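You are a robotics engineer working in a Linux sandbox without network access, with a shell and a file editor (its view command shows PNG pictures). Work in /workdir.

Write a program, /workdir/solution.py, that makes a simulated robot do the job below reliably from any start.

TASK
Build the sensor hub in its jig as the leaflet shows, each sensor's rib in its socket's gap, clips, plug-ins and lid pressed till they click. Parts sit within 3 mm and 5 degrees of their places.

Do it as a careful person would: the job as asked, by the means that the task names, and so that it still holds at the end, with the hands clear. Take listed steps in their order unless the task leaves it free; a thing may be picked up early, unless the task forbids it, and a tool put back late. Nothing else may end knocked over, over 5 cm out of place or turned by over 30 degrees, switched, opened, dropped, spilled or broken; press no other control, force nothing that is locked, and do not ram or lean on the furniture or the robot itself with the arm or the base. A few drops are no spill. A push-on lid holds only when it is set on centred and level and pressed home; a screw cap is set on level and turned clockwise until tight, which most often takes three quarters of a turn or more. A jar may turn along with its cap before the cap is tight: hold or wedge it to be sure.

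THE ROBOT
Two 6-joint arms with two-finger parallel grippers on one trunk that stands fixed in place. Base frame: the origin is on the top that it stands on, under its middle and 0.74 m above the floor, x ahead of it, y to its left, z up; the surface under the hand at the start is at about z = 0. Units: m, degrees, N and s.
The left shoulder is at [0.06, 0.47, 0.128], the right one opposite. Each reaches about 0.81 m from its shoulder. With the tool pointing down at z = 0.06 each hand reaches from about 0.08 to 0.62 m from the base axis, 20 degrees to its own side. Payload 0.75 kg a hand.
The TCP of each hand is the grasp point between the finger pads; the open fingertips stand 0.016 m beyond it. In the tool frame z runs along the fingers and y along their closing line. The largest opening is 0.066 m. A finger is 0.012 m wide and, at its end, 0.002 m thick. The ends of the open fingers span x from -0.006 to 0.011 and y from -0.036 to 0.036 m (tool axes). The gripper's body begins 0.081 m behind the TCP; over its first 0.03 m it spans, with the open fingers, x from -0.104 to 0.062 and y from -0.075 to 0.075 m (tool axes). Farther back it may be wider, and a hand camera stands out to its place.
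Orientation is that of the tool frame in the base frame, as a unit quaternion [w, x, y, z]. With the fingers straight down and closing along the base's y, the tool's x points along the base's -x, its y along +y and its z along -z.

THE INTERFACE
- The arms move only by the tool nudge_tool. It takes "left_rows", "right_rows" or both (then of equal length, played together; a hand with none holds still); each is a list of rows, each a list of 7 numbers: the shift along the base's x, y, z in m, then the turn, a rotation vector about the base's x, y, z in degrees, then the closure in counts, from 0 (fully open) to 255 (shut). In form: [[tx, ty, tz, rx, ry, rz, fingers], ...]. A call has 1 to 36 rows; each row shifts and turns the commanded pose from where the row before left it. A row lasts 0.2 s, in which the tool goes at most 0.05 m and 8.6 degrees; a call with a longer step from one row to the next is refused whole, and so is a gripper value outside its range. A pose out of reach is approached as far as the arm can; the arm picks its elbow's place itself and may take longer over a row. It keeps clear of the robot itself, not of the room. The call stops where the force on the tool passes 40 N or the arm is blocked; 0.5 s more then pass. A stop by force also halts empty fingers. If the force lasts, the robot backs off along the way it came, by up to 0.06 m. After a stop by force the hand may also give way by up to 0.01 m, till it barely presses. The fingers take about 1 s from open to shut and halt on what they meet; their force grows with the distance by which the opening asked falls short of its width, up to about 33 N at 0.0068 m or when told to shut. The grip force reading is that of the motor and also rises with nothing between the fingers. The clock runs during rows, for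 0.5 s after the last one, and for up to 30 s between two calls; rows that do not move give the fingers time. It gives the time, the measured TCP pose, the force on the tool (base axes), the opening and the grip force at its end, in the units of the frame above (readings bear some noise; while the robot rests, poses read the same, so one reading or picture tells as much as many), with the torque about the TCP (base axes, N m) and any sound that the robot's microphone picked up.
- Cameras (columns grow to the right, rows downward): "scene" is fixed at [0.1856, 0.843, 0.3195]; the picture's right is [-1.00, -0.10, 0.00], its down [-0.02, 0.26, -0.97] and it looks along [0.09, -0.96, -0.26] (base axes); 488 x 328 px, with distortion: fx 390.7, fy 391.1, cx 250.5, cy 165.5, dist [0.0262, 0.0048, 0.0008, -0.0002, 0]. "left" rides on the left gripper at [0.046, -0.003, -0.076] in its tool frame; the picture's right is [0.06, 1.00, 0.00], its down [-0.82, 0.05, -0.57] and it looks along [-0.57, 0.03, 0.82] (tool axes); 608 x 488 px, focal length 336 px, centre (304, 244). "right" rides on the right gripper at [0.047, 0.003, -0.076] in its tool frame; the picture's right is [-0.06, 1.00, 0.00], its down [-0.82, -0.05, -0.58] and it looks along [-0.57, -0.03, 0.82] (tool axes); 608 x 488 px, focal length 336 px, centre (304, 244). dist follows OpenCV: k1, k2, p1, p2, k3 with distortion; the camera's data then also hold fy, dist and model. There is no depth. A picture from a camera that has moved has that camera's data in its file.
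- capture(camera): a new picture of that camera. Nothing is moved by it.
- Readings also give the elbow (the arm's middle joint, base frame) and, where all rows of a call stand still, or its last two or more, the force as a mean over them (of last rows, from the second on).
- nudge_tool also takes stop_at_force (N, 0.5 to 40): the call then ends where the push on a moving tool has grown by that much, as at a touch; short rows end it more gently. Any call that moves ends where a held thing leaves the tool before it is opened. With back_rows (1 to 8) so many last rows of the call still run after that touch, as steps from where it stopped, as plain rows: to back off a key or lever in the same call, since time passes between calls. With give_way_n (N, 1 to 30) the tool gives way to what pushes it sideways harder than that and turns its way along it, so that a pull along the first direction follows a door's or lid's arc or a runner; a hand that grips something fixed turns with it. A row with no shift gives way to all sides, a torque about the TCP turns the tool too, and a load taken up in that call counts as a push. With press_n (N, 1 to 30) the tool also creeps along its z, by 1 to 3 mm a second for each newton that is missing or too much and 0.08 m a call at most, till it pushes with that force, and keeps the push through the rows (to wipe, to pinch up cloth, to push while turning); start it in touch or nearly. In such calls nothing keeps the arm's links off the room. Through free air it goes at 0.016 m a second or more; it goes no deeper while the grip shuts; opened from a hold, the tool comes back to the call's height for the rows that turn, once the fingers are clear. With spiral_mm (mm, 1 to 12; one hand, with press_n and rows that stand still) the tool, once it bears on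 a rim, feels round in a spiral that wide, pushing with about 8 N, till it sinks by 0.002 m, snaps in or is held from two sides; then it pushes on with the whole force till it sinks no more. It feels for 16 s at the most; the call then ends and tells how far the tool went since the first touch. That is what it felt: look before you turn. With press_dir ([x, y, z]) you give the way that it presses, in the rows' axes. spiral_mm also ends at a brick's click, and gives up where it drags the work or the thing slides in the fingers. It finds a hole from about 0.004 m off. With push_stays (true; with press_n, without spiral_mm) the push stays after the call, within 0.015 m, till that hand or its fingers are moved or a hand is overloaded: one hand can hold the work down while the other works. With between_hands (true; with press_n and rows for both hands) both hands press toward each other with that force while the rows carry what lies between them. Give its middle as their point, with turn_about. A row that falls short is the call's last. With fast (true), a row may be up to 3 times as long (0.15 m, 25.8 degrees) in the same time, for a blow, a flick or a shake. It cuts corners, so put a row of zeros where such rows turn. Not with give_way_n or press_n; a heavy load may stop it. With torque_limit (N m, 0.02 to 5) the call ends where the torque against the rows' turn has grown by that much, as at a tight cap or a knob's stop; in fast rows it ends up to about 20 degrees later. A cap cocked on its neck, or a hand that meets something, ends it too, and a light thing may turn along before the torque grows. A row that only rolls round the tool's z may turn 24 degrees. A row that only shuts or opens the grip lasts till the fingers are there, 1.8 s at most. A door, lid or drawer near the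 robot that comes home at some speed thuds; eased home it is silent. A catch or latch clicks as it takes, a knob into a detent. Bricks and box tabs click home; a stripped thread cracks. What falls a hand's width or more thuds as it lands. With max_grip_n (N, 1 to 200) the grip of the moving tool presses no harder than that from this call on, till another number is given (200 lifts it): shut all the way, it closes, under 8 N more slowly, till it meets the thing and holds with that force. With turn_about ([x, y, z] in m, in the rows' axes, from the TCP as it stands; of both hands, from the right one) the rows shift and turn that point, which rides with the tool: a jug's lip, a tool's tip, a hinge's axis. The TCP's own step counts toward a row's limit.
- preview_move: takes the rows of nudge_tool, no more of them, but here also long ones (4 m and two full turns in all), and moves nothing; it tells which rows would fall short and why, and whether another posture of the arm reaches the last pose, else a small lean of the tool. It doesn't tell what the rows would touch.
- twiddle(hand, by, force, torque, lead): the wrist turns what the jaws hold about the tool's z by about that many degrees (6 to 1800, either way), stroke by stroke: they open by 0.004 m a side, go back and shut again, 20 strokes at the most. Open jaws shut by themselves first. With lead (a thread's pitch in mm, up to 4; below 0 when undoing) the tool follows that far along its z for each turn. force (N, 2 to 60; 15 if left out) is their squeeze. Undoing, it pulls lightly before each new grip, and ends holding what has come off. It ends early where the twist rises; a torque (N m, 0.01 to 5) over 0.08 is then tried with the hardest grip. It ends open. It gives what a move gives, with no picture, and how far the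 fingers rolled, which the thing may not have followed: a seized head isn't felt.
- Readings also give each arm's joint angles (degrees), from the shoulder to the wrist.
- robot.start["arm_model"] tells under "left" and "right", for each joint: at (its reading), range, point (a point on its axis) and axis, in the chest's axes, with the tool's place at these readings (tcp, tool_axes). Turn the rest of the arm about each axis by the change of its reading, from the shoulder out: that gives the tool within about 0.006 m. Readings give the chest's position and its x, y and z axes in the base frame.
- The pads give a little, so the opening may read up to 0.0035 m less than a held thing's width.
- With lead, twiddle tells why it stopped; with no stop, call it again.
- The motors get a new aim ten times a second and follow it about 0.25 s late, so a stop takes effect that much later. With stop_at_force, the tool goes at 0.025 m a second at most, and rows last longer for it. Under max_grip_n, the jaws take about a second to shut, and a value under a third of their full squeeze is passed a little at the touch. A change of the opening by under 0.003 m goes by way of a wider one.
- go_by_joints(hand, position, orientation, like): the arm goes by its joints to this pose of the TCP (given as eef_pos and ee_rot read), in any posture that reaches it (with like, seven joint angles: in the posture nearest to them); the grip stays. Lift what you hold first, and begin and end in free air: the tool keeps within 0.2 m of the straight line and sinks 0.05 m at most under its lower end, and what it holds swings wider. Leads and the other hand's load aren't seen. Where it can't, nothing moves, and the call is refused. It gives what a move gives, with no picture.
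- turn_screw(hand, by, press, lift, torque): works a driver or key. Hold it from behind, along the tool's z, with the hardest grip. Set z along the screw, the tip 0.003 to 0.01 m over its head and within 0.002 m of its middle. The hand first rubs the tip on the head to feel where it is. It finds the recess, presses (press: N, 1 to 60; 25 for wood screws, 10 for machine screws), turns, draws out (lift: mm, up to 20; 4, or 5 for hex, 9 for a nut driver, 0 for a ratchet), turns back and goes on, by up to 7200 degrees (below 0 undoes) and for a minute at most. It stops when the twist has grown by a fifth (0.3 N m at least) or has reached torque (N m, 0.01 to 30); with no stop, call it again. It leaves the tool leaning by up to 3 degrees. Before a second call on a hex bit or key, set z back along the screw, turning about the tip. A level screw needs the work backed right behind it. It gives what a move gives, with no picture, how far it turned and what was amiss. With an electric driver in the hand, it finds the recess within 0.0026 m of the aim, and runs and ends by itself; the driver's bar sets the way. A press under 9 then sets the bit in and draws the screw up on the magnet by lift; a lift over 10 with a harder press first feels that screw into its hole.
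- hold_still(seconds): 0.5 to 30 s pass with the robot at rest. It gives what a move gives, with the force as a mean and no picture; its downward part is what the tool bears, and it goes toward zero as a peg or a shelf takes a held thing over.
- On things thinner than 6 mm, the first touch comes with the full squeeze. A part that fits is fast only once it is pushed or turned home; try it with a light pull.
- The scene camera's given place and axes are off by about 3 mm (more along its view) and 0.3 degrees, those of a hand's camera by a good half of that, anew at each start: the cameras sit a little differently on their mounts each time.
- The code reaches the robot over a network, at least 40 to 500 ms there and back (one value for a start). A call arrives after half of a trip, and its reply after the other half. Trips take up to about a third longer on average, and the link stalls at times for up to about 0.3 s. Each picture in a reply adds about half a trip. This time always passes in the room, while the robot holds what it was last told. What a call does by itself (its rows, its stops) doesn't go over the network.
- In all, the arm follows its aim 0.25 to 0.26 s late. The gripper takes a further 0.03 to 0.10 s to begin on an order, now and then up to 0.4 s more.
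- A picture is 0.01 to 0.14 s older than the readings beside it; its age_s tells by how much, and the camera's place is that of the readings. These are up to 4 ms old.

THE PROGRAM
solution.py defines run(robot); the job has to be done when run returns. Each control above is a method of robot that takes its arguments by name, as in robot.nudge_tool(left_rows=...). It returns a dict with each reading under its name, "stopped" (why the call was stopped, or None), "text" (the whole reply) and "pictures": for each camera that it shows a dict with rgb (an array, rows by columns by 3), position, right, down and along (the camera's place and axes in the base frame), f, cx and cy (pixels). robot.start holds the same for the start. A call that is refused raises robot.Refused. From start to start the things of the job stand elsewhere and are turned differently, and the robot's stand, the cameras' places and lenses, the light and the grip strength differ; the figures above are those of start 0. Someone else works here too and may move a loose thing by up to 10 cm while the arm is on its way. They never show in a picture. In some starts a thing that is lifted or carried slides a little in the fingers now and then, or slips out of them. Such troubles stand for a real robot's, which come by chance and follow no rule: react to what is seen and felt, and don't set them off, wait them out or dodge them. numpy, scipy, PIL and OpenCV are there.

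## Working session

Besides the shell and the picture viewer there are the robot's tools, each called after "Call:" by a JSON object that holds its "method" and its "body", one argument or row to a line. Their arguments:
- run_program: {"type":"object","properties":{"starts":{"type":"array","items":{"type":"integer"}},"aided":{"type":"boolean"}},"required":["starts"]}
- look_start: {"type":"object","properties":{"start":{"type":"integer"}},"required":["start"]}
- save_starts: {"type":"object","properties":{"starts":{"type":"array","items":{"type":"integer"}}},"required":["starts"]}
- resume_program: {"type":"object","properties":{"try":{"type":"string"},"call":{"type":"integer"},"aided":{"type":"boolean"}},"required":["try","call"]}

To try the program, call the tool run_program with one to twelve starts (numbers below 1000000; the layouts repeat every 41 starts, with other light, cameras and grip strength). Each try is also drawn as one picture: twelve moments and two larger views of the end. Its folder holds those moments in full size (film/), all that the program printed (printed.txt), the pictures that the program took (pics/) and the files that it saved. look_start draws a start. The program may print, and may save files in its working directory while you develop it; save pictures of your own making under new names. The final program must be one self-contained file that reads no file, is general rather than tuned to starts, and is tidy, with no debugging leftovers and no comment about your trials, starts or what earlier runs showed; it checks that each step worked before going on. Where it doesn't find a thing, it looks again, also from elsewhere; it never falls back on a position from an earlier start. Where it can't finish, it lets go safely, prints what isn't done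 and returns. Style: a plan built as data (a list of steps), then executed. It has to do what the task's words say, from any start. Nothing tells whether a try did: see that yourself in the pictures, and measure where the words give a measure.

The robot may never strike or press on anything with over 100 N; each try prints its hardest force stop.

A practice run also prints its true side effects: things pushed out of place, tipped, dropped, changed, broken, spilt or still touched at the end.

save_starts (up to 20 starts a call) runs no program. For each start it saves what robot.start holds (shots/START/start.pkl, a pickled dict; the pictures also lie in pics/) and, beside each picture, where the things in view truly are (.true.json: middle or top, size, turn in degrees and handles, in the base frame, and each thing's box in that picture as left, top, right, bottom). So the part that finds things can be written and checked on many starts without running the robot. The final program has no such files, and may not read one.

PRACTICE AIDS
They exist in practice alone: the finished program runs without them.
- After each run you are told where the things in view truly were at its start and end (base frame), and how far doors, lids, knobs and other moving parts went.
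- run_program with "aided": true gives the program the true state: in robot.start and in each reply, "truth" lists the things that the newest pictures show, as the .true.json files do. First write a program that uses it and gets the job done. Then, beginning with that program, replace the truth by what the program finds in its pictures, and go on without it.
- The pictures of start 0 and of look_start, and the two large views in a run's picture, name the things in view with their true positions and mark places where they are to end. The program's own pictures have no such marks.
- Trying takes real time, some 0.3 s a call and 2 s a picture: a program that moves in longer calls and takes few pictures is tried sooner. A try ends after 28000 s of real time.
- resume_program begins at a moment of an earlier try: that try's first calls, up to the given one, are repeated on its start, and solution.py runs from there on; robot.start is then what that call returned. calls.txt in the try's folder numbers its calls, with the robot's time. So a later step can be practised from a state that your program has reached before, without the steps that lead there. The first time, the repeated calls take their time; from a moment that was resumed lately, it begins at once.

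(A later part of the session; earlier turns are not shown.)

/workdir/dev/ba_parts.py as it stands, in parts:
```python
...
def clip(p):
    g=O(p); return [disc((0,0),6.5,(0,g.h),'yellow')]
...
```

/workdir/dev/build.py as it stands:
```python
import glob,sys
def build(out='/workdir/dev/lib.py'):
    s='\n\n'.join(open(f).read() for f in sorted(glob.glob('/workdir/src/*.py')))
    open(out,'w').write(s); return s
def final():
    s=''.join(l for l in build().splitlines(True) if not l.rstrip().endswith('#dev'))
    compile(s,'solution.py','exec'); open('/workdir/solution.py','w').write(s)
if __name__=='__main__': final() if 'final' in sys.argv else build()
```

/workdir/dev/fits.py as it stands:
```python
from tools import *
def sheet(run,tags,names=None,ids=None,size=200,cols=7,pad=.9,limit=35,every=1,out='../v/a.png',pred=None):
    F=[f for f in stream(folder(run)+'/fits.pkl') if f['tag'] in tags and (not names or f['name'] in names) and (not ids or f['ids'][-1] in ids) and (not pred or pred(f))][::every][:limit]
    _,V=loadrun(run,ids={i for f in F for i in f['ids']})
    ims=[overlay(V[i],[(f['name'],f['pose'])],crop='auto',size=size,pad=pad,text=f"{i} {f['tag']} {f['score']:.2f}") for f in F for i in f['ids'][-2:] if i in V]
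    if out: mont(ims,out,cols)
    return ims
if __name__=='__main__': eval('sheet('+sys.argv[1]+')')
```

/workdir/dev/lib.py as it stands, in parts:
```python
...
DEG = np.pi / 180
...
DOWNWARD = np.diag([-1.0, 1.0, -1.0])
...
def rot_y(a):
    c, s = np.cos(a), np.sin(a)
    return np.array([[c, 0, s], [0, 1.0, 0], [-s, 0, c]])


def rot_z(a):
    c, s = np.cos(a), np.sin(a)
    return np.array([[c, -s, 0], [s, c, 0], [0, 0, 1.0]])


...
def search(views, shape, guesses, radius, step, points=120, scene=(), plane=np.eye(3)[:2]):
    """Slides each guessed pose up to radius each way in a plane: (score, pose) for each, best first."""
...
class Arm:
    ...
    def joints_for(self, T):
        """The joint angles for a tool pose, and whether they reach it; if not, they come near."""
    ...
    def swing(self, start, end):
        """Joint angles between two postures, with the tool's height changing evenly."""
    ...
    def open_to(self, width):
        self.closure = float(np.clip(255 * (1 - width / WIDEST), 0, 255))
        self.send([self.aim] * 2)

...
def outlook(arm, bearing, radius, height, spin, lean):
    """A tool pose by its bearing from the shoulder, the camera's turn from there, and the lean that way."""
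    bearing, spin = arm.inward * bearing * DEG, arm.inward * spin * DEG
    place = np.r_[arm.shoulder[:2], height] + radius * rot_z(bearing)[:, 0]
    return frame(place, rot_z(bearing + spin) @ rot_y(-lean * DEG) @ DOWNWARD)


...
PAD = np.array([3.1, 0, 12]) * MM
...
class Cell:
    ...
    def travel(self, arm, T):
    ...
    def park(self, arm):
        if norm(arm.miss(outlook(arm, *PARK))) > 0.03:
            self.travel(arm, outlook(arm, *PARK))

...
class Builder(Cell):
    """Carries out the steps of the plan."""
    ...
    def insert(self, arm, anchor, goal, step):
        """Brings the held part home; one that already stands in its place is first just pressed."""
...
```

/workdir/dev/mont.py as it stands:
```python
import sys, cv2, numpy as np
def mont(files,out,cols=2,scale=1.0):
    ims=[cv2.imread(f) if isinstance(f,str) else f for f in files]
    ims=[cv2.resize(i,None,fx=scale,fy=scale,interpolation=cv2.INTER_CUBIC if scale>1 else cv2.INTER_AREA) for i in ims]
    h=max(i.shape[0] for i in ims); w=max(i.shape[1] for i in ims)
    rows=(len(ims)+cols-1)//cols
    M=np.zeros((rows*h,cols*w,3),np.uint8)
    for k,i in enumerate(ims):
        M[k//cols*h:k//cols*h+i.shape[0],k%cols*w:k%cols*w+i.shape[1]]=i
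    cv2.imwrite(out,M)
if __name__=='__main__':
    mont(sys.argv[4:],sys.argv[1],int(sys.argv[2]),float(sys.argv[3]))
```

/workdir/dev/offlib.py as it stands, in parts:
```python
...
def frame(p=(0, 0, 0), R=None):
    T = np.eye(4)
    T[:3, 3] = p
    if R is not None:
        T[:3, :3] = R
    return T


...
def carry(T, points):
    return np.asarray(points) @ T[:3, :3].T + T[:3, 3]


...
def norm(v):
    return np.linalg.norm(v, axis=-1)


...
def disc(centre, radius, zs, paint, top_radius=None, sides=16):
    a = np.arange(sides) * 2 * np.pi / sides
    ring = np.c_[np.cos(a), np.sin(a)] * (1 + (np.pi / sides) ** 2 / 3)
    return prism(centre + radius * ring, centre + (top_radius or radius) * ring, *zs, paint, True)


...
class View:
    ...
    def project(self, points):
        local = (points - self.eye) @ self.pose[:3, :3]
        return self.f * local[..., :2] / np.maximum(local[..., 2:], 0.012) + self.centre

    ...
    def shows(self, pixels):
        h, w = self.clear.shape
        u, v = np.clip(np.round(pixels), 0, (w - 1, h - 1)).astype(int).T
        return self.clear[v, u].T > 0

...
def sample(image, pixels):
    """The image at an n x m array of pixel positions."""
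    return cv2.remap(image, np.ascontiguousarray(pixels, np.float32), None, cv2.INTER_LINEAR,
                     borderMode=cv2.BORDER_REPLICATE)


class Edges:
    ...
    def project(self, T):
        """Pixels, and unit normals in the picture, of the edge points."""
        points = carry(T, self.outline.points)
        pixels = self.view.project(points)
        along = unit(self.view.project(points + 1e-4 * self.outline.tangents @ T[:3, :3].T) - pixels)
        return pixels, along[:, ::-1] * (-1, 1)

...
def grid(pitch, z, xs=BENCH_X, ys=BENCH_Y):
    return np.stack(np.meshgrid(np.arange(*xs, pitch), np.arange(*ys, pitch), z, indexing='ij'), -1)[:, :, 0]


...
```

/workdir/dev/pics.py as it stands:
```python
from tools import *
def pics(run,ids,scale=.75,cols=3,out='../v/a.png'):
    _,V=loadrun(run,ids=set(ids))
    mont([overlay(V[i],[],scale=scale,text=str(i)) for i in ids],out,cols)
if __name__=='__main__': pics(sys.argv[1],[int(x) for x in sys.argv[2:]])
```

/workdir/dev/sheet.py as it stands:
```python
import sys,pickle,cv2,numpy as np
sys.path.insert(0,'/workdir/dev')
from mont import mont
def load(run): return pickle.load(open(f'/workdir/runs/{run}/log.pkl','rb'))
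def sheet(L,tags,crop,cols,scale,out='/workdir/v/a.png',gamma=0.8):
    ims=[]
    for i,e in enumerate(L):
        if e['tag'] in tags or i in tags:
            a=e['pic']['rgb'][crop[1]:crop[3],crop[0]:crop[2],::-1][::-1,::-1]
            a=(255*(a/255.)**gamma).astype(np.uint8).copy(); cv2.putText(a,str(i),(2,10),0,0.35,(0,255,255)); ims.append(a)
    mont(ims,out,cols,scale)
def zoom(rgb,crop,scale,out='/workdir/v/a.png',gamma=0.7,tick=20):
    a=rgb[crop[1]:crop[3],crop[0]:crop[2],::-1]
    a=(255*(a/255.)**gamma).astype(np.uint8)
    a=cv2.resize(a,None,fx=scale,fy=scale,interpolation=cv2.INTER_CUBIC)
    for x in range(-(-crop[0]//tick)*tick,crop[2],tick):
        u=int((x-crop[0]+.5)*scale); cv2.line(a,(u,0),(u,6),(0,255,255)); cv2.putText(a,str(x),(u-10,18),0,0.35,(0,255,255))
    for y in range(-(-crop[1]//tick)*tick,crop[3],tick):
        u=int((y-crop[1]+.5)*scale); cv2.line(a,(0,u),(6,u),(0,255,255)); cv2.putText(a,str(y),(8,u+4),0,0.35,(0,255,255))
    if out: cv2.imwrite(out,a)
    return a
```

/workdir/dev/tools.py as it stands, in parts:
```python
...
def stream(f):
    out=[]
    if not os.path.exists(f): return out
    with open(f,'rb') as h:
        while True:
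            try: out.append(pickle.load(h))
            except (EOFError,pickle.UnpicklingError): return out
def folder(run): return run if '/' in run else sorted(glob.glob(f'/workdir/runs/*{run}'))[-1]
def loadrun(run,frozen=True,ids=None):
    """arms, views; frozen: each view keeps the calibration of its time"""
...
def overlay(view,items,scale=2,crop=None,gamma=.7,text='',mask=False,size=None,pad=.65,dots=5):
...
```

View /workdir/v/a.png

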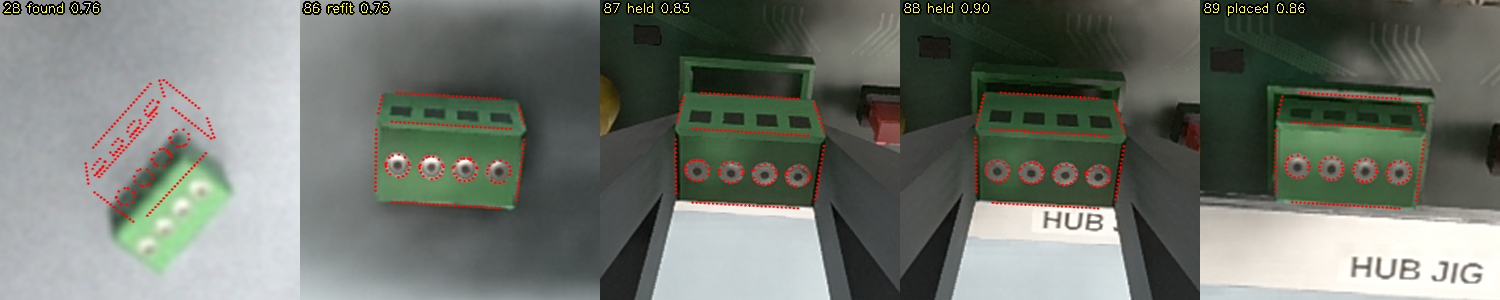

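```bash
cd /workdir && python3 dev/brief.py 016_start101 | cut -c1-2600; cd dev; python3 fits.py "'016_start101',['held'],['sensor'],size=200,cols=8,pad=0.9,limit=40"
```

```text
== 016_start101
296 clip L D 0.7 13 [0 -0] g11.9 SLID0.787[2.0 0.1 7.3] | e[-0.9 1.5 6.9] d[-0.7 1.5 3.0] p1.6 SNAP p0.7 => 0.798 [-0.1 0.3 0.5
329 clip L D 1.3 13 [-10 -10] g11.8 SLID0.717[-4.2 0.8 -11.6] | e[1.4 -1.0 6.7] d[1.7 -1.2 6.7] p6.5 p-1.6 p-2.2 p-2.2 p-2.4 p-2.4 | e[-0.1 -0.5 6.3] d[1.1 -2.0 6.0] p5.7 p-1.9 p-2.7 p-2.8 p-3.0 | e[-0.2 -1.3 6.3] d[0.7 -2.8 5.7] p4.1 p1.4 p-2.7 p-3.0 | e[-0.4 0.2 5.3] d[0.5 -0.4 3.6] p-1.5 p-2.8 p-3.0 | e[0.3 -0.1 7.0] d[0.5 0.3 4.5] p-0.3 p-1.7 p-2.7 p-2.9 p-3.0 | e[-0.7 -0.7 6.3] d[-0.0 -1.3 6.1] p5.8 p-1.5 p-2.5 p-2.9 p-3.0 | e[0.3 -0.7 6.2] d[1.0 -2.7 3.2] p0.7 p-2.7 p-3.0 | e[0.1 -0.0 5.8] d[-0.7 -0.0 0.7] p-1.9 p-3.0 SETBACK the clip will not go in SLID0.775[2.8 0.4 17.3] clip L D 1.3 13 [-10 -10] g11.8 SLID0.811[0.9 -3.5 0.1] | e[-1.0 -0.4 4.4] d[-0.4 -1.0 4.1] SNAP p3.2 => 0.786 [-0.5 0.3 0.3
488 relay R D 0.4 15 [10 10] g13.9 SLID0.772[2.7 3.4 2.7] | d[0.0 1.7 6.4] p6.1 p6.0 | d[0.6 -1.0 5.4] p5.0 p4.1 SNAP p0.9 => 0.948 [0.4 -2.1 0.0
667 sensor R D 1.2 10 [0 -0] g8.9 SLID0.612[0.1 0.3 -15.4] SLID0.517[0.1 0.6 0.3] SLID0.487[-13.0 -0.8 -5.1] | d[-1.7 -6.7 6.2] p6.1 p2.3 p2.0 p1.7 p1.7 p1.7 SLID0.578[-13.2 -3.5 -9.0] SLID0.551[-0.8 0.4 -0.5] | d[-10.3 -25.2 -2.1] p-2.3 p-2.3 p-2.4 p-2.4 p-2.6 STOP SLID0.581[0.5 -0.1 -4.0] | d[-11.9 -30.5 -0.2] p-0.5 p-1.2 p-1.2 p-1.4 p-1.6 p-1.5 SLID0.595[-3.0 -0.1 -1.3] SLID0.561[-0.8 0.1 -0.9] | d[-10.9 -28.9 -2.7] p-3.2 SLID0.557[1.7 -1.5 1.1] SLID0.55[1.8 -1.8 1.9] SLID0.544[0.4 1.1 2.1] | d[-14.1 -29.0 -2.3] p-2.4 p-3.3 SLID0.641[3.0 0.0 7.2] SLID0.599[-2.3 -0.3 -4.7] SLID0.598[2.6 -0.1 4.6] | d[-6.2 -18.1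 3.5] p3.5 p3.2 p3.0 p2.7 p2.6 p2.5 SLID0.668[-3.3 -0.3 -6.2] SLID0.588[-1.2 -0.0 -1.6] SLID0.611[3.3 0.2 6.1] | d[-7.3 -19.8 0.9] p0.6 p0.5 p0.3 p0.1 p-0.0 p-0.5 SLID0.568[-5.2 -1.6 -7.9] SLID0.574[1.3 -0.4 1.4] SLID0.547[-2.0 -0.6 -2.1] | d[-10.7 -29.3 0.3] p0.3 STOP p0.3 p0.4 p0.3 p0.3 SETBACK the sensor will not go in SLID0.637[3.1 0.8 6.1] sensor R D 1.3 10 [-0 -0] g8.9 | d[0.6 0.4 2.8] SNAP p1.1 => 0.864 [-0.2 -0.0 -0.0
935 sensor R D 1.6 10 [-10 -10] g8.9 SLID0.738[-13.4 -3.0 -21.6] POP | d[3.4 -1.5 6.1] p2.5 p2.1 p0.0 p-1.2 p-2.2 p-2.5 POP | d[2.1 -0.3 7.1] p1.6 p-0.5 p-1.5 p-2.9 p-3.2 SLID0.752[1.2 -3.3 -0.7] SLID0.736[5.8 -0.4 8.5] | d[-1.4 3.7 7.9] p7.7 p7.6 SLID0.713[-2.6 -0.0 -6.2] | d[-0.0 2.8 5.4] p5.1 p5.0 | d[0.5 2.1 5.1] p4.7 p4.5 | d[0.6 1.3 5.0] p4.7 p4.4 | d[0.9 1.2 5.2] p4.8 p4.8 | d[0.2 1.2 4.1] p3.8 p3.5 SETBACK the sensor will not go in SLID0.51[4.8 0.4 4.5] sensor L D 1.7 10 [10 10] g8.8 | d[0.7 -0.4 2.3] SNAP p-0.2 => 0.705 [0.0 -0.2 -0.0
1117 sensor R D 1.8 10 [-10 -10] g10.8 SLID0.526[-0.8 -0.7 -1.7] SLID0.566[-0.0 -1.8 -1.4] | SNAP d[0.3 -0.2 2.7] => 0.819 [-0.1 -1.5 -0.
1155 lid R D 0.3 34.3 [-0 -0] g33.4 SLID0.922[0.2 4.6 -0.3] | d[-0.2 1.0 1.3] p1.3 p1.2 SNAP p0.2 => 0.921 [-0.4 0.6 -0.6
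  plain:  sp sp sp sp bo cl cl re fu bl se
```

View /workdir/v/a.png

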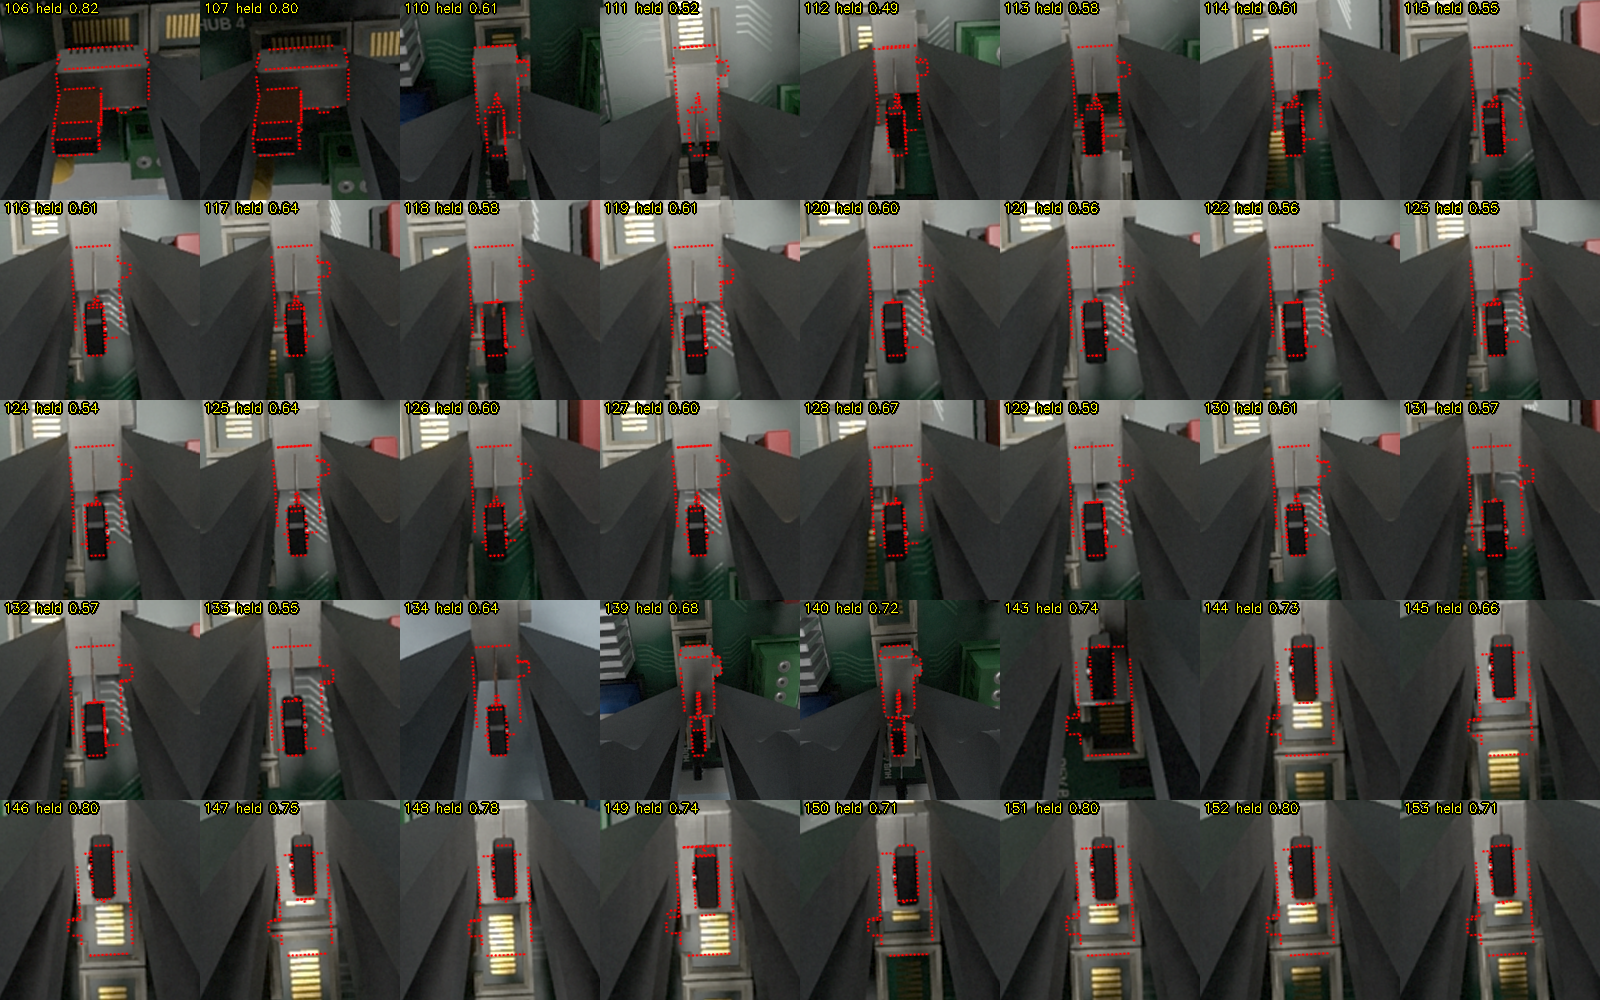

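```bash
cd /workdir/dev && python3 fits.py "'016_start101',['held','prior'],['clip','relay','lid'],size=200,cols=8,pad=0.9,limit=16"; cp ../v/a.png ../v/b.png; grep -c held ../runs/01[456]*/log.txt
```

```text
../runs/014_start19/log.txt:8
../runs/014_start2/log.txt:9
../runs/014_start3/log.txt:31
../runs/014_start35/log.txt:13
../runs/014_start38/log.txt:79
../runs/014_start41/log.txt:19
../runs/015_start38/log.txt:0
../runs/016_start101/log.txt:90
../runs/016_start105/log.txt:63
../runs/016_start109/log.txt:40
../runs/016_start110/log.txt:59
../runs/016_start111/log.txt:133
../runs/016_start83/log.txt:40
../runs/016_start84/log.txt:24
../runs/016_start85/log.txt:26
../runs/016_start87/log.txt:9
../runs/016_start91/log.txt:43
```

View /workdir/v/b.png

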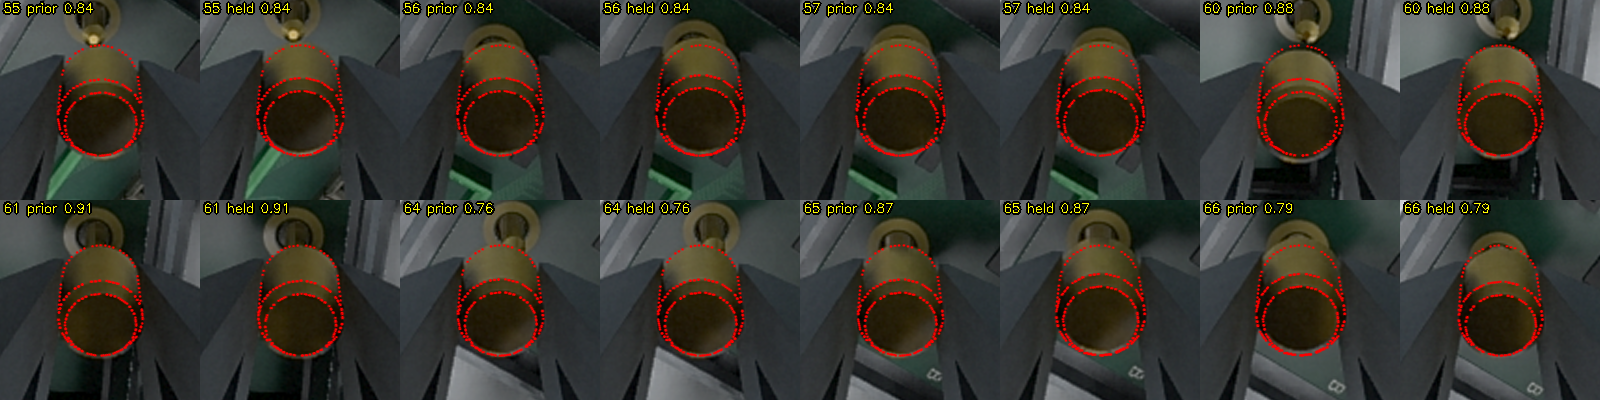

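```bash
cd /workdir && python3 dev/brief.py 016_start84 016_start87 | cut -c1-1200; cd dev; python3 fits.py "'016_start84',['refit'],['relay'],size=260,cols=6,pad=1.6,limit=6,pred=lambda f:f['score']<.56"; grep -n "refit relay" ../runs/016_start84/log.txt | head; awk '/CHECKPOINT.*board/{p=1} p' ../runs/016_start87/log.txt | grep -v preview | head -50 | cut -c1-260
```

```text
== 016_start84
107 spacer L D 0.7 12.7 [-0 -0] SETBACK the spacer is not where it was spacer L D 0.7 12.7 [-0 -0] g11.8 | e[-0.2 -0.1 18.0] d[-0.4 0.1 0.8] => 0.897 [-0.2 0.2 0.3
371 clip L D 2.2 13 [-20 -20] g12.1 SLID0.795[-3.3 0.3 -8.9] | e[-0.0 -0.1 7.2] d[1.2 -0.3 4.7] p-0.8 p-2.1 p-2.4 p-2.6 p-3.6 SLID0.919[3.7 -1.2 3.5] | e[-0.4 0.0 4.6] d[-0.2 -0.1 1.7] SNAP p-0.4 => 0.926 [-0.0 0.0 0.2
477 relay R D 1.3 15 [-20 -20] SETBACK the relay is not where it was relay R D 1.3 15 [-20 -20] SETBACK the relay is not where it was relay R D 1.3 15 [-20 -20] SETBACK the relay is not where it was relay R D 1.3 15 [-20 -20] SETBACK the relay is not where it was relay R D 1.3 15 [-20 -20] SETBACK the relay is not where it was relay R D 1.3 15 [-20 -20] SETBACK the relay is not where it was relay R D 1.3 15 [-20 -20] SETBACK the relay is not where it was relay R D 1.3 15 [-20 -20] SETBACK the relay is not where it was
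  plain:  sp sp sp bo cl cl cl re
== 016_start87
275 board R D 1.8 16 [-20 -20] g14.8 SLID0.266[0.1 -0.2 0.0] STOP SETBACK stopped in row 3 (right hand): the force on the tool passed it STOP SETBACK stopped in row 10 (right hand): the force on the tool passed i STOP SETBACK stopped in row 24 (right hand): the force on the tool passed i STOP SETBACK stopped in row 24 (right hand): the force on the tool passed i STOP SETBACK stopped in row 24 (right hand): the force on the tool passed i STOP SETBACK stopped in row 24 (right hand): the force on the tool passed i STOP SETBACK stopped in row 24 (right hand): the force on the tool passed i STOP SETBACK stopped in row 24 (right hand): the force on the tool passed i
320 STOP
  plain:  sp sp sp sp
835:  refit relay 1 0.928 [ 0.14 -0.03 -0.17 -0.01 -0.09  2.19]
888:  refit relay 1 0.469 [ 0.15  0.83  0.01 -0.01  0.    0.62]
914:  refit relay 1 0.452 [-0.33  0.22  0.03 -0.   -0.   -1.24]
939:  refit relay 1 0.475 [-0.25 -0.48  0.03  0.01 -0.    0.95]
965:  refit relay 1 0.472 [-0.05 -0.64  0.01  0.01 -0.   -0.11]
990:  refit relay 1 0.485 [-0.11 -0.76  0.02  0.01 -0.    0.34]
1017:  refit relay 1 0.471 [-0.19 -0.54  0.01  0.   -0.   -0.17]
1042:  refit relay 1 0.48 [-0.28 -0.24  0.03  0.   -0.    0.58]
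1067:  refit relay 1 0.471 [-0.   -0.46  0.02  0.   -0.   -0.23]
CHECKPOINT 275 Step(part='board', on='jig', at=(0, 0, 27.1), entry=11, clicks=False)
    c276 t500.9 r628 r 2 [176.6  61.2  69.8] F [ 2.5  8.9 -0.3] o 26.6 0 
MOVE board [  55.24 -315.68    0.1 ] right direct 1.8 16 [-20. -20.]
    c279 t502.9 r629 r 2 [176.6  60.6  71.3] F [-0.3 -0.7 -3.1] o 46.4 0 
    c281 t504.3 r630 r 2 [176.4  60.9  71.9] F [-0.5 -1.3 -2.3] o 46.4 0.1 
    c282 t510.4 r632 r 26 [  92.  -314.5   63.4] F [-0.6  0.4  2.1] o 46.4 0 
  arrived [ 1.93 -1.99  2.35]
    c283 view 50
  refit board 1 0.751 [-0.14  0.53 -0.91 -0.45 -0.27 -0.03]
    c284 t512.5 r634 r 2 [  91.7 -314.8   62.8] F [ 0.5 -0.4  2. ] o 26.6 0 
    c285 t514.3 r634 r 5 [  86.7 -319.2   37.6] F [-0.5  0.7  2.1] o 26.6 0.1 
   miss [ 0.81 -1.17  0.01] [0.02 0.13 0.  ]
    c286 t515.7 r635 r 3 [  87.1 -319.8   37.4] F [-0.8  0.2  1.9] o 26.6 0.1 
   miss [ 0.41 -0.52  0.14] [ 0.12  0.22 -0.11]
    c287 t517.6 r636 r 6 [  87.1 -320.1   26. ] F [0.2 1.2 2.9] o 26.6 0.1 
    c288 t519.0 r636 r 3 [  87.4 -320.5   22.7] F [1.2 0.7 2.3] o 26.6 0.1 
    c289 t520.2 r637 r 2 [  86.7 -320.9   21.8] F [-0.7 -0.6  1.3] o 26.6 0.1 
  lowered [-0.86 -0.52  0.26]
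    c290 t521.8 r637 r 4 [  87.  -320.9   21.7] F [ 1.4  3.  -1.6] o 26.6 0.1 
    c291 t523.4 r638 r 2 [  87.  -320.7   21.6] F [ 0.   2.  -0.1] o 14.8 33.3 
  gripped 14.8 16 [-0.65 -0.47 -0.1 ]
    c292 t524.9 r639 r 4 [  88.  -318.8   41.4] F [ 0.3  0.  -4.8] o 14.8 32.7 
    c293 t532.0 r643 r 31 [171.4  -4.1  81.9] F [-2.9 -3.7 10.6] o 15.6 33.4 
  arrived [-4.99  0.27  5.61]
    c294 view 51
  held 0.266 1747 [ 0.14 -0.43 -0.25 -0.76  0.01 -0.45]
  anchor 0.573 96 [-0.05 -0.56 -0.33  0.02 -0.07 -0.02]
   miss [  4.91  -0.98 -17.85] [-0.51 -0.18 -0.14]
    c295 t534.4 r646 r 3 [168.8  -6.3  66.6] F [ -6.4 -13.9  16.1] o 17.1 33.1 
   miss [ 7.58  1.34 -2.36] [ 0.25 -0.3  -0.53]
    c296 t535.8 r648 r 3 [170.1  -7.6  59.7] F [-10.4 -23.6  14.7] o 17.5 32.1 
   miss [6.32 2.78 4.59] [ 1.03 -0.31 -0.77]
    c297 t537.2 r649 r 3 [170.3  -7.5  59.6] F [-12.5 -29.4  17.6] o 17.5 32.8 
   miss [6.08 2.79 4.69] [ 1.09 -0.26 -0.54]
    c298 t538.6 r650 r 3 [170.4  -7.2  60.3] F [-1.7 -4.3  6.1] o 17.5 33.2  stopped in row 3 (right hand): the force on the tool passed its limit at 40 N (the readings are from after the stop); the commanded pose is now the measured one
SETBACK stopped in row 3 (right hand): the force on the tool passed its limit at 40 N (the readings are from after the stop); the commanded pose is now the measured one
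    c299 t539.8 r652 r 2 [170.3  -7.5  60.5] F [-1.4 -3.6  4.7] o 17.5 33.1 
    c300 t541.4 r653 r 4 [173.5 -11.4  73.4] F [ 0.3 -1.8 -4.3] o 15.2 33.2 
    c301 t549.8 r658 r 47 [  86.3 -318.7  149.8] F [-0.6  0.4  1.7] o 14.8 33.1 
    c302 t552.5 r660 r 47 [  86.5 -315.8   61. ] F [0.5 2.9 3.3] o 14.8 33.4  stopped in row 10 (right hand): the force on the tool passed its limit at 47 N (the readings are from after the stop); the commanded pose is now the measured one
SETBACK stopped in row 10 (right hand): the force on the tool passed its limit at 47 N (the readings are from after the stop); the commanded pose is now the measured one
    c303 t553.7 r661 r 2 [  86.5 -315.8   61.2] F [0.  1.1 1.9] o 14.8 33.4 
    c304 t555.3 r662 r 4 [  87.5 -316.9   80.5] F [-0.5  0.1 -4. ] o 14.8 32.6 
    c305 t561.0 r665 r 25 [  88.7 -317.3   61.8] F [0. 2. 4.] o 14.8 33.2  stopped in row 24 (right hand): the force on the tool passed its limit at 48 N (the readings are from after the stop); the commanded pose is now the measured one
SETBACK stopped in row 24 (right hand): the force on the tool passed its limit at 48 N (the readings are from after the stop); the commanded pose is now the measured one
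    c306 t562.2 r666 r 2 [  88.7 -317.2   61.9] F [1.4 2.2 2.6] o 14.8 32.8 
    c307 t563.8 r666 r 4 [  88.5 -318.7   83.2] F [ 0.1  0.7 -3.5] o 14.8 33 
    c308 t569.3 r670 r 25 [  87.4 -317.3   61.8] F [1.7 3.  3.7] o 14.8 33.4  stopped in row 24 (right hand): the force on the tool passed its limit at 46 N (the readings are from after the stop); the commanded pose is now the measured one
SETBACK stopped in row 24 (right hand): the force on the tool passed its limit at 46 N (the readings are from after the stop); the commanded pose is now the measured one
    c309 t570.5 r671 r 2 [  87.5 -317.2   61.9] F [1.5 1.5 3.4] o 14.8 32.9 
```

View /workdir/v/a.png

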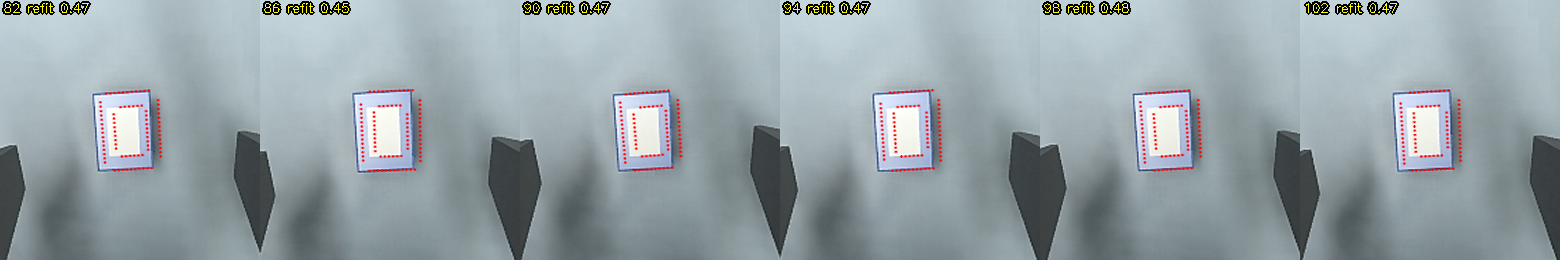

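```bash
cd /workdir/dev && cat > t.py <<'E'
from tools import *
F=[f for f in stream(folder('016_start87')+'/fits.pkl') if f['ids'][0] in(50,51)]
_,V=loadrun('016_start87',ids={50,51})
ims=[overlay(V[i],[(f['name'],f['pose']) for f in F if f['ids'][0]==i and f['tag']!='held'],scale=1.2,dots=10) for i in(50,51)]
mont(ims,'../v/a.png',2)
E
python3 t.py; ls ../runs/016_start87 ../runs/016_start87/film
```

```text
../runs/016_start87:
calls.txt
film
film.png
fits.pkl
log.txt
pics
printed.txt
solution.py
start.pkl
state_119.pkl
state_190.pkl
state_230.pkl
state_275.pkl
state_320.pkl
state_75.pkl
states.txt
views.pkl

../runs/016_start87/film:
00_0s.png
01_26s.png
02_52s.png
03_79s.png
04_106s.png
05_143s.png
06_192s.png
07_276s.png
08_345s.png
09_404s.png
10_510s.png
11_616s.png
```

View /workdir/v/a.png

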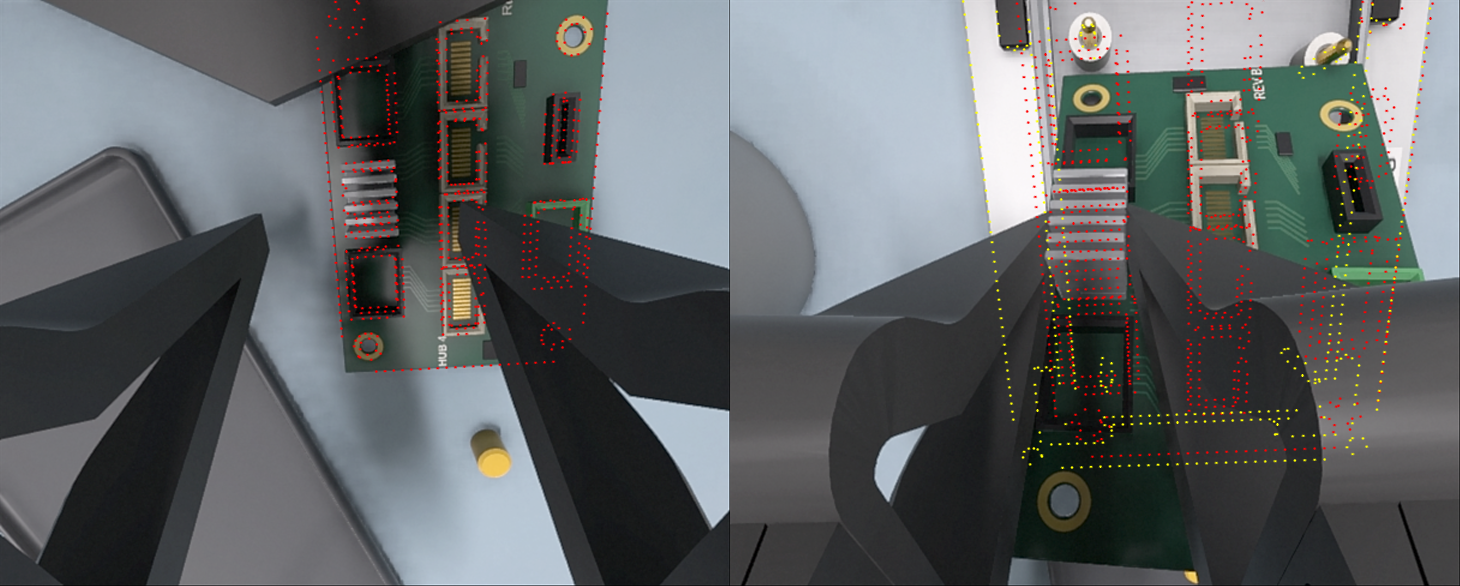

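```bash
cd /workdir/dev && python3 -c "
from tools import *
ims=[cv2.imread('../runs/016_start87/film/'+n) for n in ('10_510s.png','11_616s.png')]
print(ims[0].shape)
mont(ims,'../v/a.png',2)"; python3 -c "
from pics import *
pics('016_start87',[15,16,17,32,33,0],out='../v/b.png')"
```

```text
(400, 640, 3)
```

View /workdir/v/a.png

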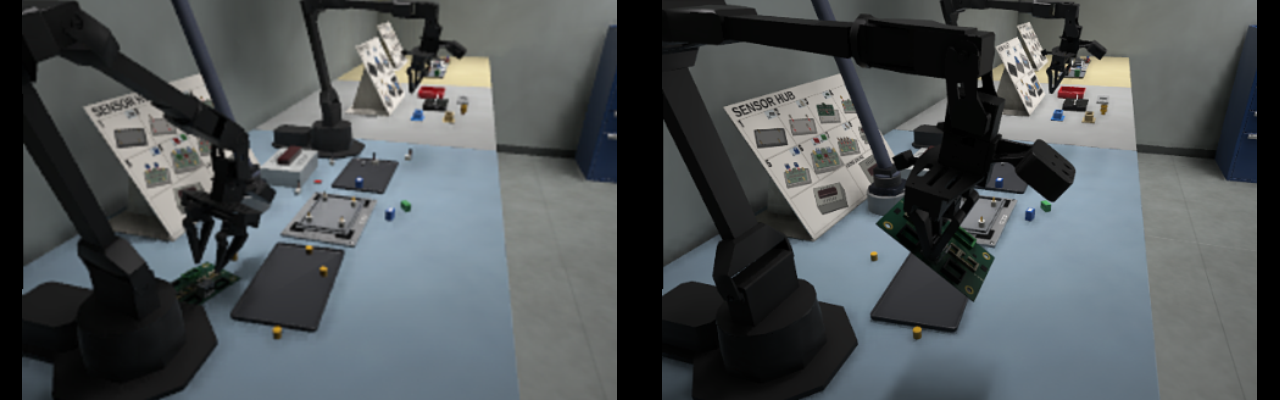

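View /workdir/v/b.png

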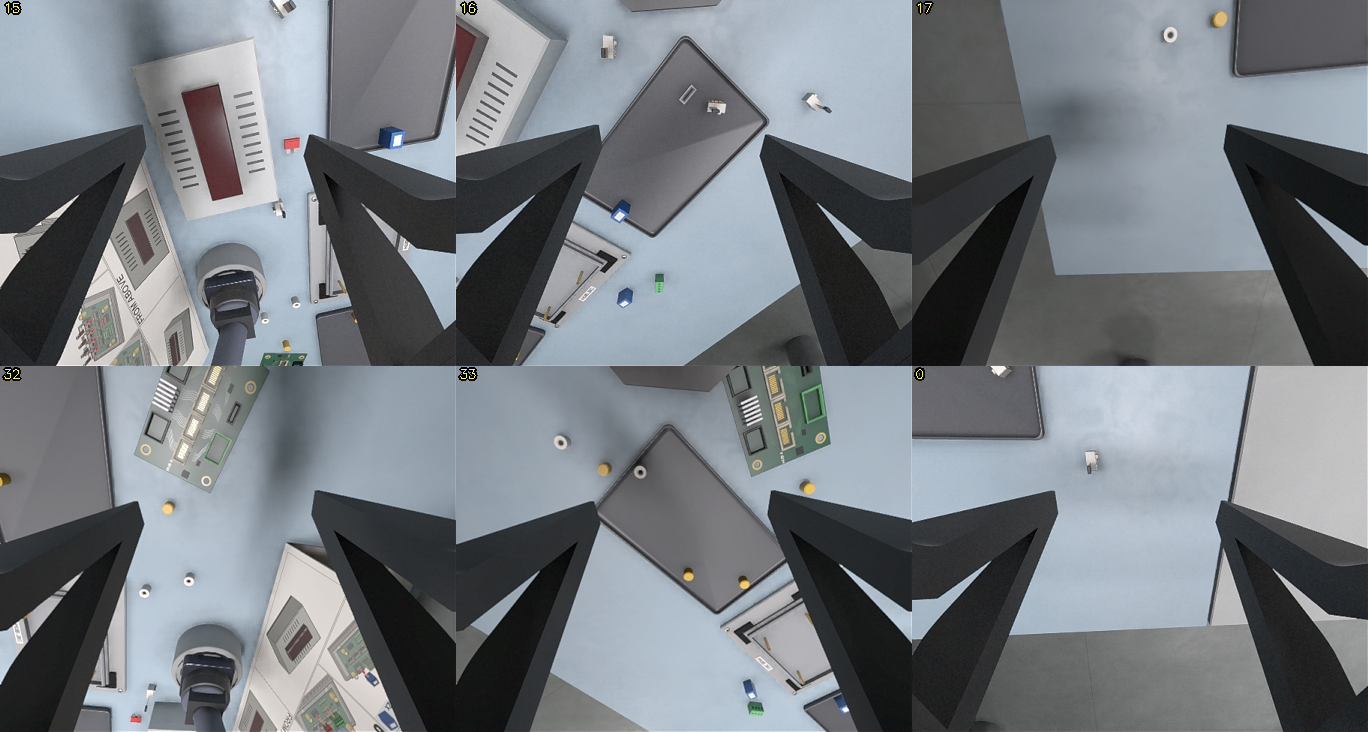

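```bash
cd /workdir/dev && python3 -c "
import json
d=json.load(open('../shots/29/pics/000_left.true.json')) if 0 else None
import glob
f=glob.glob('../shots/3/**/*right*.true.json',recursive=True)[0]; d=json.load(open(f)); print(f); print(json.dumps(d)[:900])
"; cat > t.py <<'E'
from tools import *
ims=[]
for run in ('016_start85','016_start87','016_start105'):
    A,V=loadrun(run)
    for v in V.values():
        if v.id<34: continue
        T=frame(v.arm.shoulder*(1,1,0))
        s=v.shows(v.project(carry(T,disc((0,0),100,(0,1),'black',sides=64).corners))).mean()
        if s>0.03 and norm(v.eye-T[:3,3])<.33 and all(norm(v.eye-e)>.02 for e,_ in ims): ims.append((v.eye,overlay(v,[('foot',T)],scale=.8,dots=8,text=f'{run} {v.id} {s:.2f}')))
print(len(ims)); mont([i for _,i in ims][:6],'../v/a.png',3)
E
python3 t.py
```

```text
../shots/3/pics/000_right.true.json
{"time_s": 0.0, "things": [{"name": "hub board", "centre": [0.406, 0.098, 0.012], "size": [0.134, 0.092, 0.024], "yaw": 77.0, "tilt": 0, "foot_top_z": [0.0, 0.024], "box": [379, 132, 539, 221]}, {"name": "white spacer", "centre": [0.114, 0.238, 0.007], "size": [0.013, 0.012, 0.013], "yaw": -64.0, "tilt": 0, "foot_top_z": [0.0, 0.013]}, {"name": "white spacer", "centre": [0.402, 0.392, 0.007], "size": [0.013, 0.012, 0.013], "yaw": -176.0, "tilt": 0, "foot_top_z": [0.0, 0.013]}, {"name": "yellow board clip", "centre": [0.43, 0.223, 0.007], "size": [0.013, 0.013, 0.014], "yaw": -74.0, "tilt": 0, "foot_top_z": [0.0, 0.014]}, {"name": "yellow board clip", "centre": [0.131, -0.042, 0.007], "size": [0.013, 0.013, 0.014], "yaw": 120.0, "tilt": 0, "foot_top_z": [0.0, 0.014]}, {"name": "yellow board clip", "centre": [0.145, 0.118, 0.007], "size": [0.013, 0.013, 0.014], "yaw": 150.0, "tilt": 0, "fo
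8
```

View /workdir/v/a.png

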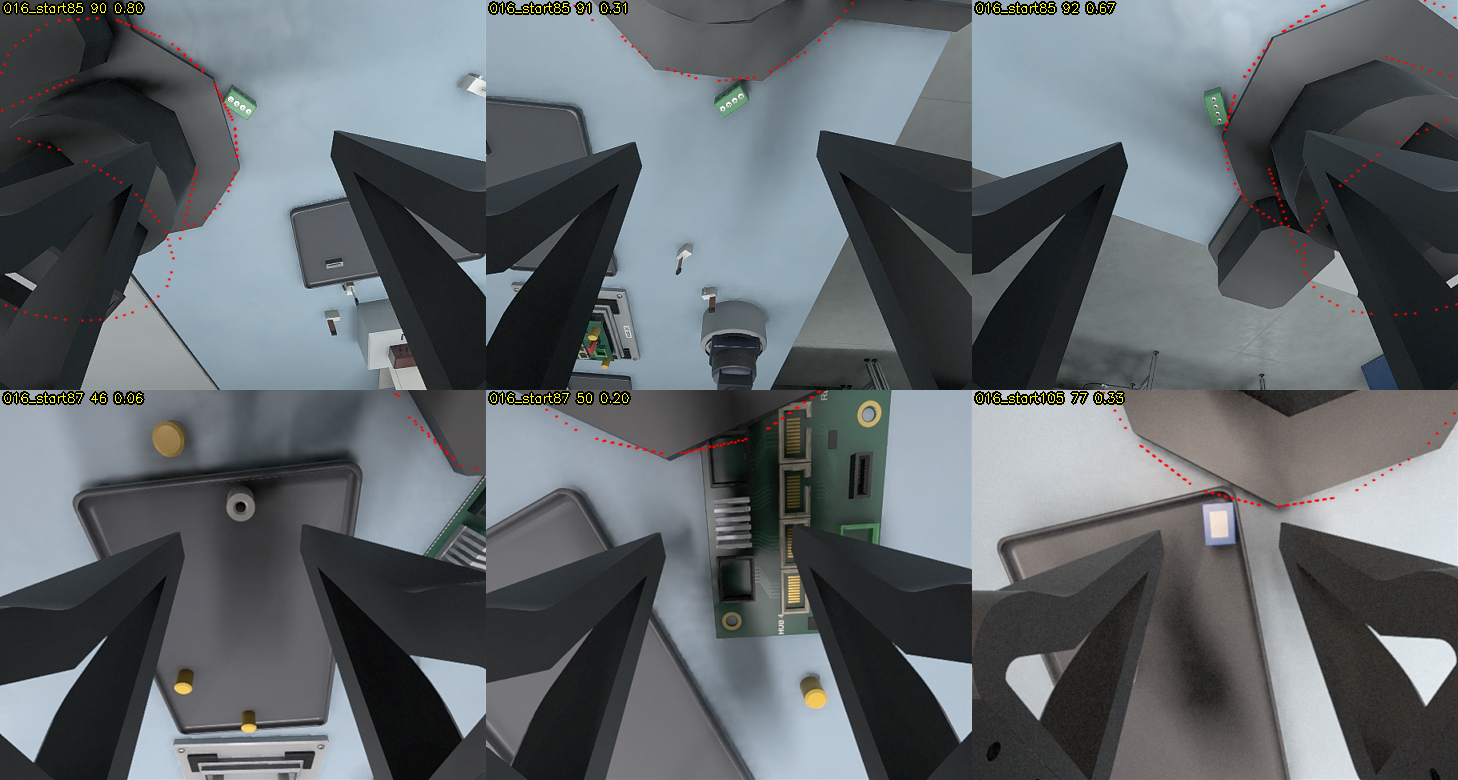

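```bash
cd /workdir/dev && cat > t.py <<'E'
from tools import *
A,V=loadrun('016_start85',ids={90,91,92})
ims=[]
for z in (0,.01,.02,.03):
    v0=V[90]; c=v0.arm.shoulder*(1,1,0)
    pts=grid(.0007,z,(c[0]-.13,c[0]+.13),(c[1]-.0,c[1]+.14))
    L=[sample(v.rgb.astype(np.float32),v.project(pts)).mean(2) for v in V.values()]
    ims.append(np.dstack(L).clip(0,255).astype(np.uint8))
mont(ims,'../v/a.png',4,1.8)
print(A['right'].shoulder)
E
python3 t.py
```

```text
[ 0.06 -0.47  0.13]
```

View /workdir/v/a.png

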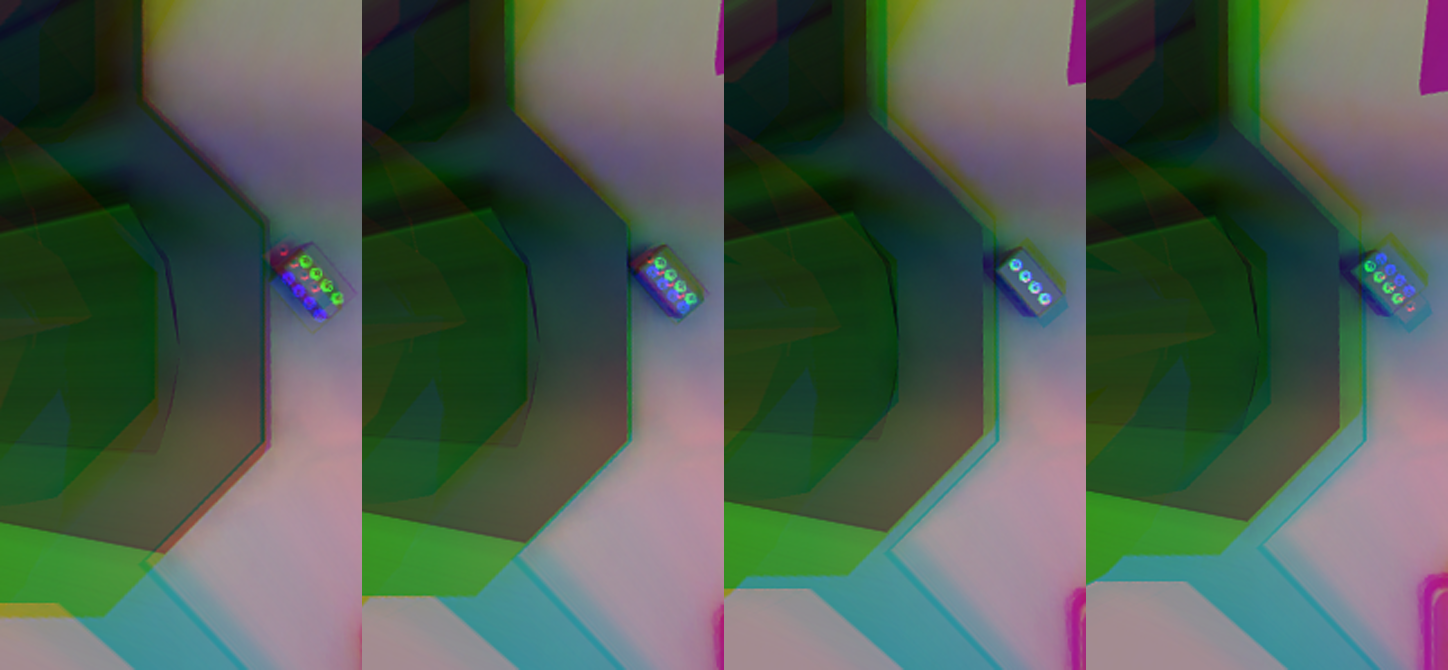

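```bash
cd /workdir
grep "MOVE block\|spot.*block" runs/016_start85/log.txt | head -3; grep preview runs/016_start85/log.txt | tail -3 | cut -c1-200
cat > solution.py <<'E'
import os, sys
os.environ['OPENBLAS_NUM_THREADS'] = '1'
sys.path.insert(0, '/workdir/dev')
from lib import *
def run(robot):
    b=Builder(robot); arm=b.arms[1]
    b.park(arm); b.travel(arm,outlook(arm,100,.24,.1,0,-20))
    out=open('map.txt','w')
    for opening in (0.0,.022,.04):
        arm.open_to(opening)
        print('opening',opening,file=out)
        for spin in (0,20,-20,45,-45,135,-135,160,-160):
            line=[]
            for lean in (-10,-20,-30,-40,-50,-60):
                R=rot_z(100*DEG)@rot_y(-lean*DEG)@rot_z(spin*DEG)@DOWNWARD
                rs=np.arange(.18,.09,-.004)
                Ts=[frame(np.r_[arm.shoulder[:2],.0125]+r*rot_z(100*DEG)[:,0]-R@PAD,R) for r in rs]
                path=arm.swing(arm.q,arm.joints_for(Ts[0])[0])[::-3][::-1]
                rows=arm.rows(path+[arm.joints_for(T)[0] for T in Ts],split=False)
                text=robot.preview_move(right_rows=rows)['text']
                short=re.search(r'fall short: ([^(]*)',text)
                ks=[int(k)-len(path)-1 for k in re.findall(r'\d+',short[1])] if short else []
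                line.append(int(rs[max(min(ks),0)]*1000+4.5) if ks else 90)
                if spin==0 and lean==-30: print(text,file=out)
            print(spin,line,file=out,flush=True)
E
```

```text
  spot [  42. -341.    0.] 4 {'spacer': 0.45, 'block': 0.82, 'sensor': 0.52}
    c4363 preview 19  row 19 (row 19: the arm would meet the robot's body; short by 0.084 m and 1.0 degrees; no clear posture reaches the las
    c4364 preview 19  row 19 (row 19: the arm would meet the robot's body; short by 0.084 m and 1.0 degrees; no clear posture reaches the las
    c4366 preview 19  row 19 (row 19: the arm would meet the robot's body; short by 0.084 m and 1.0 degrees; no clear posture reaches the las
```

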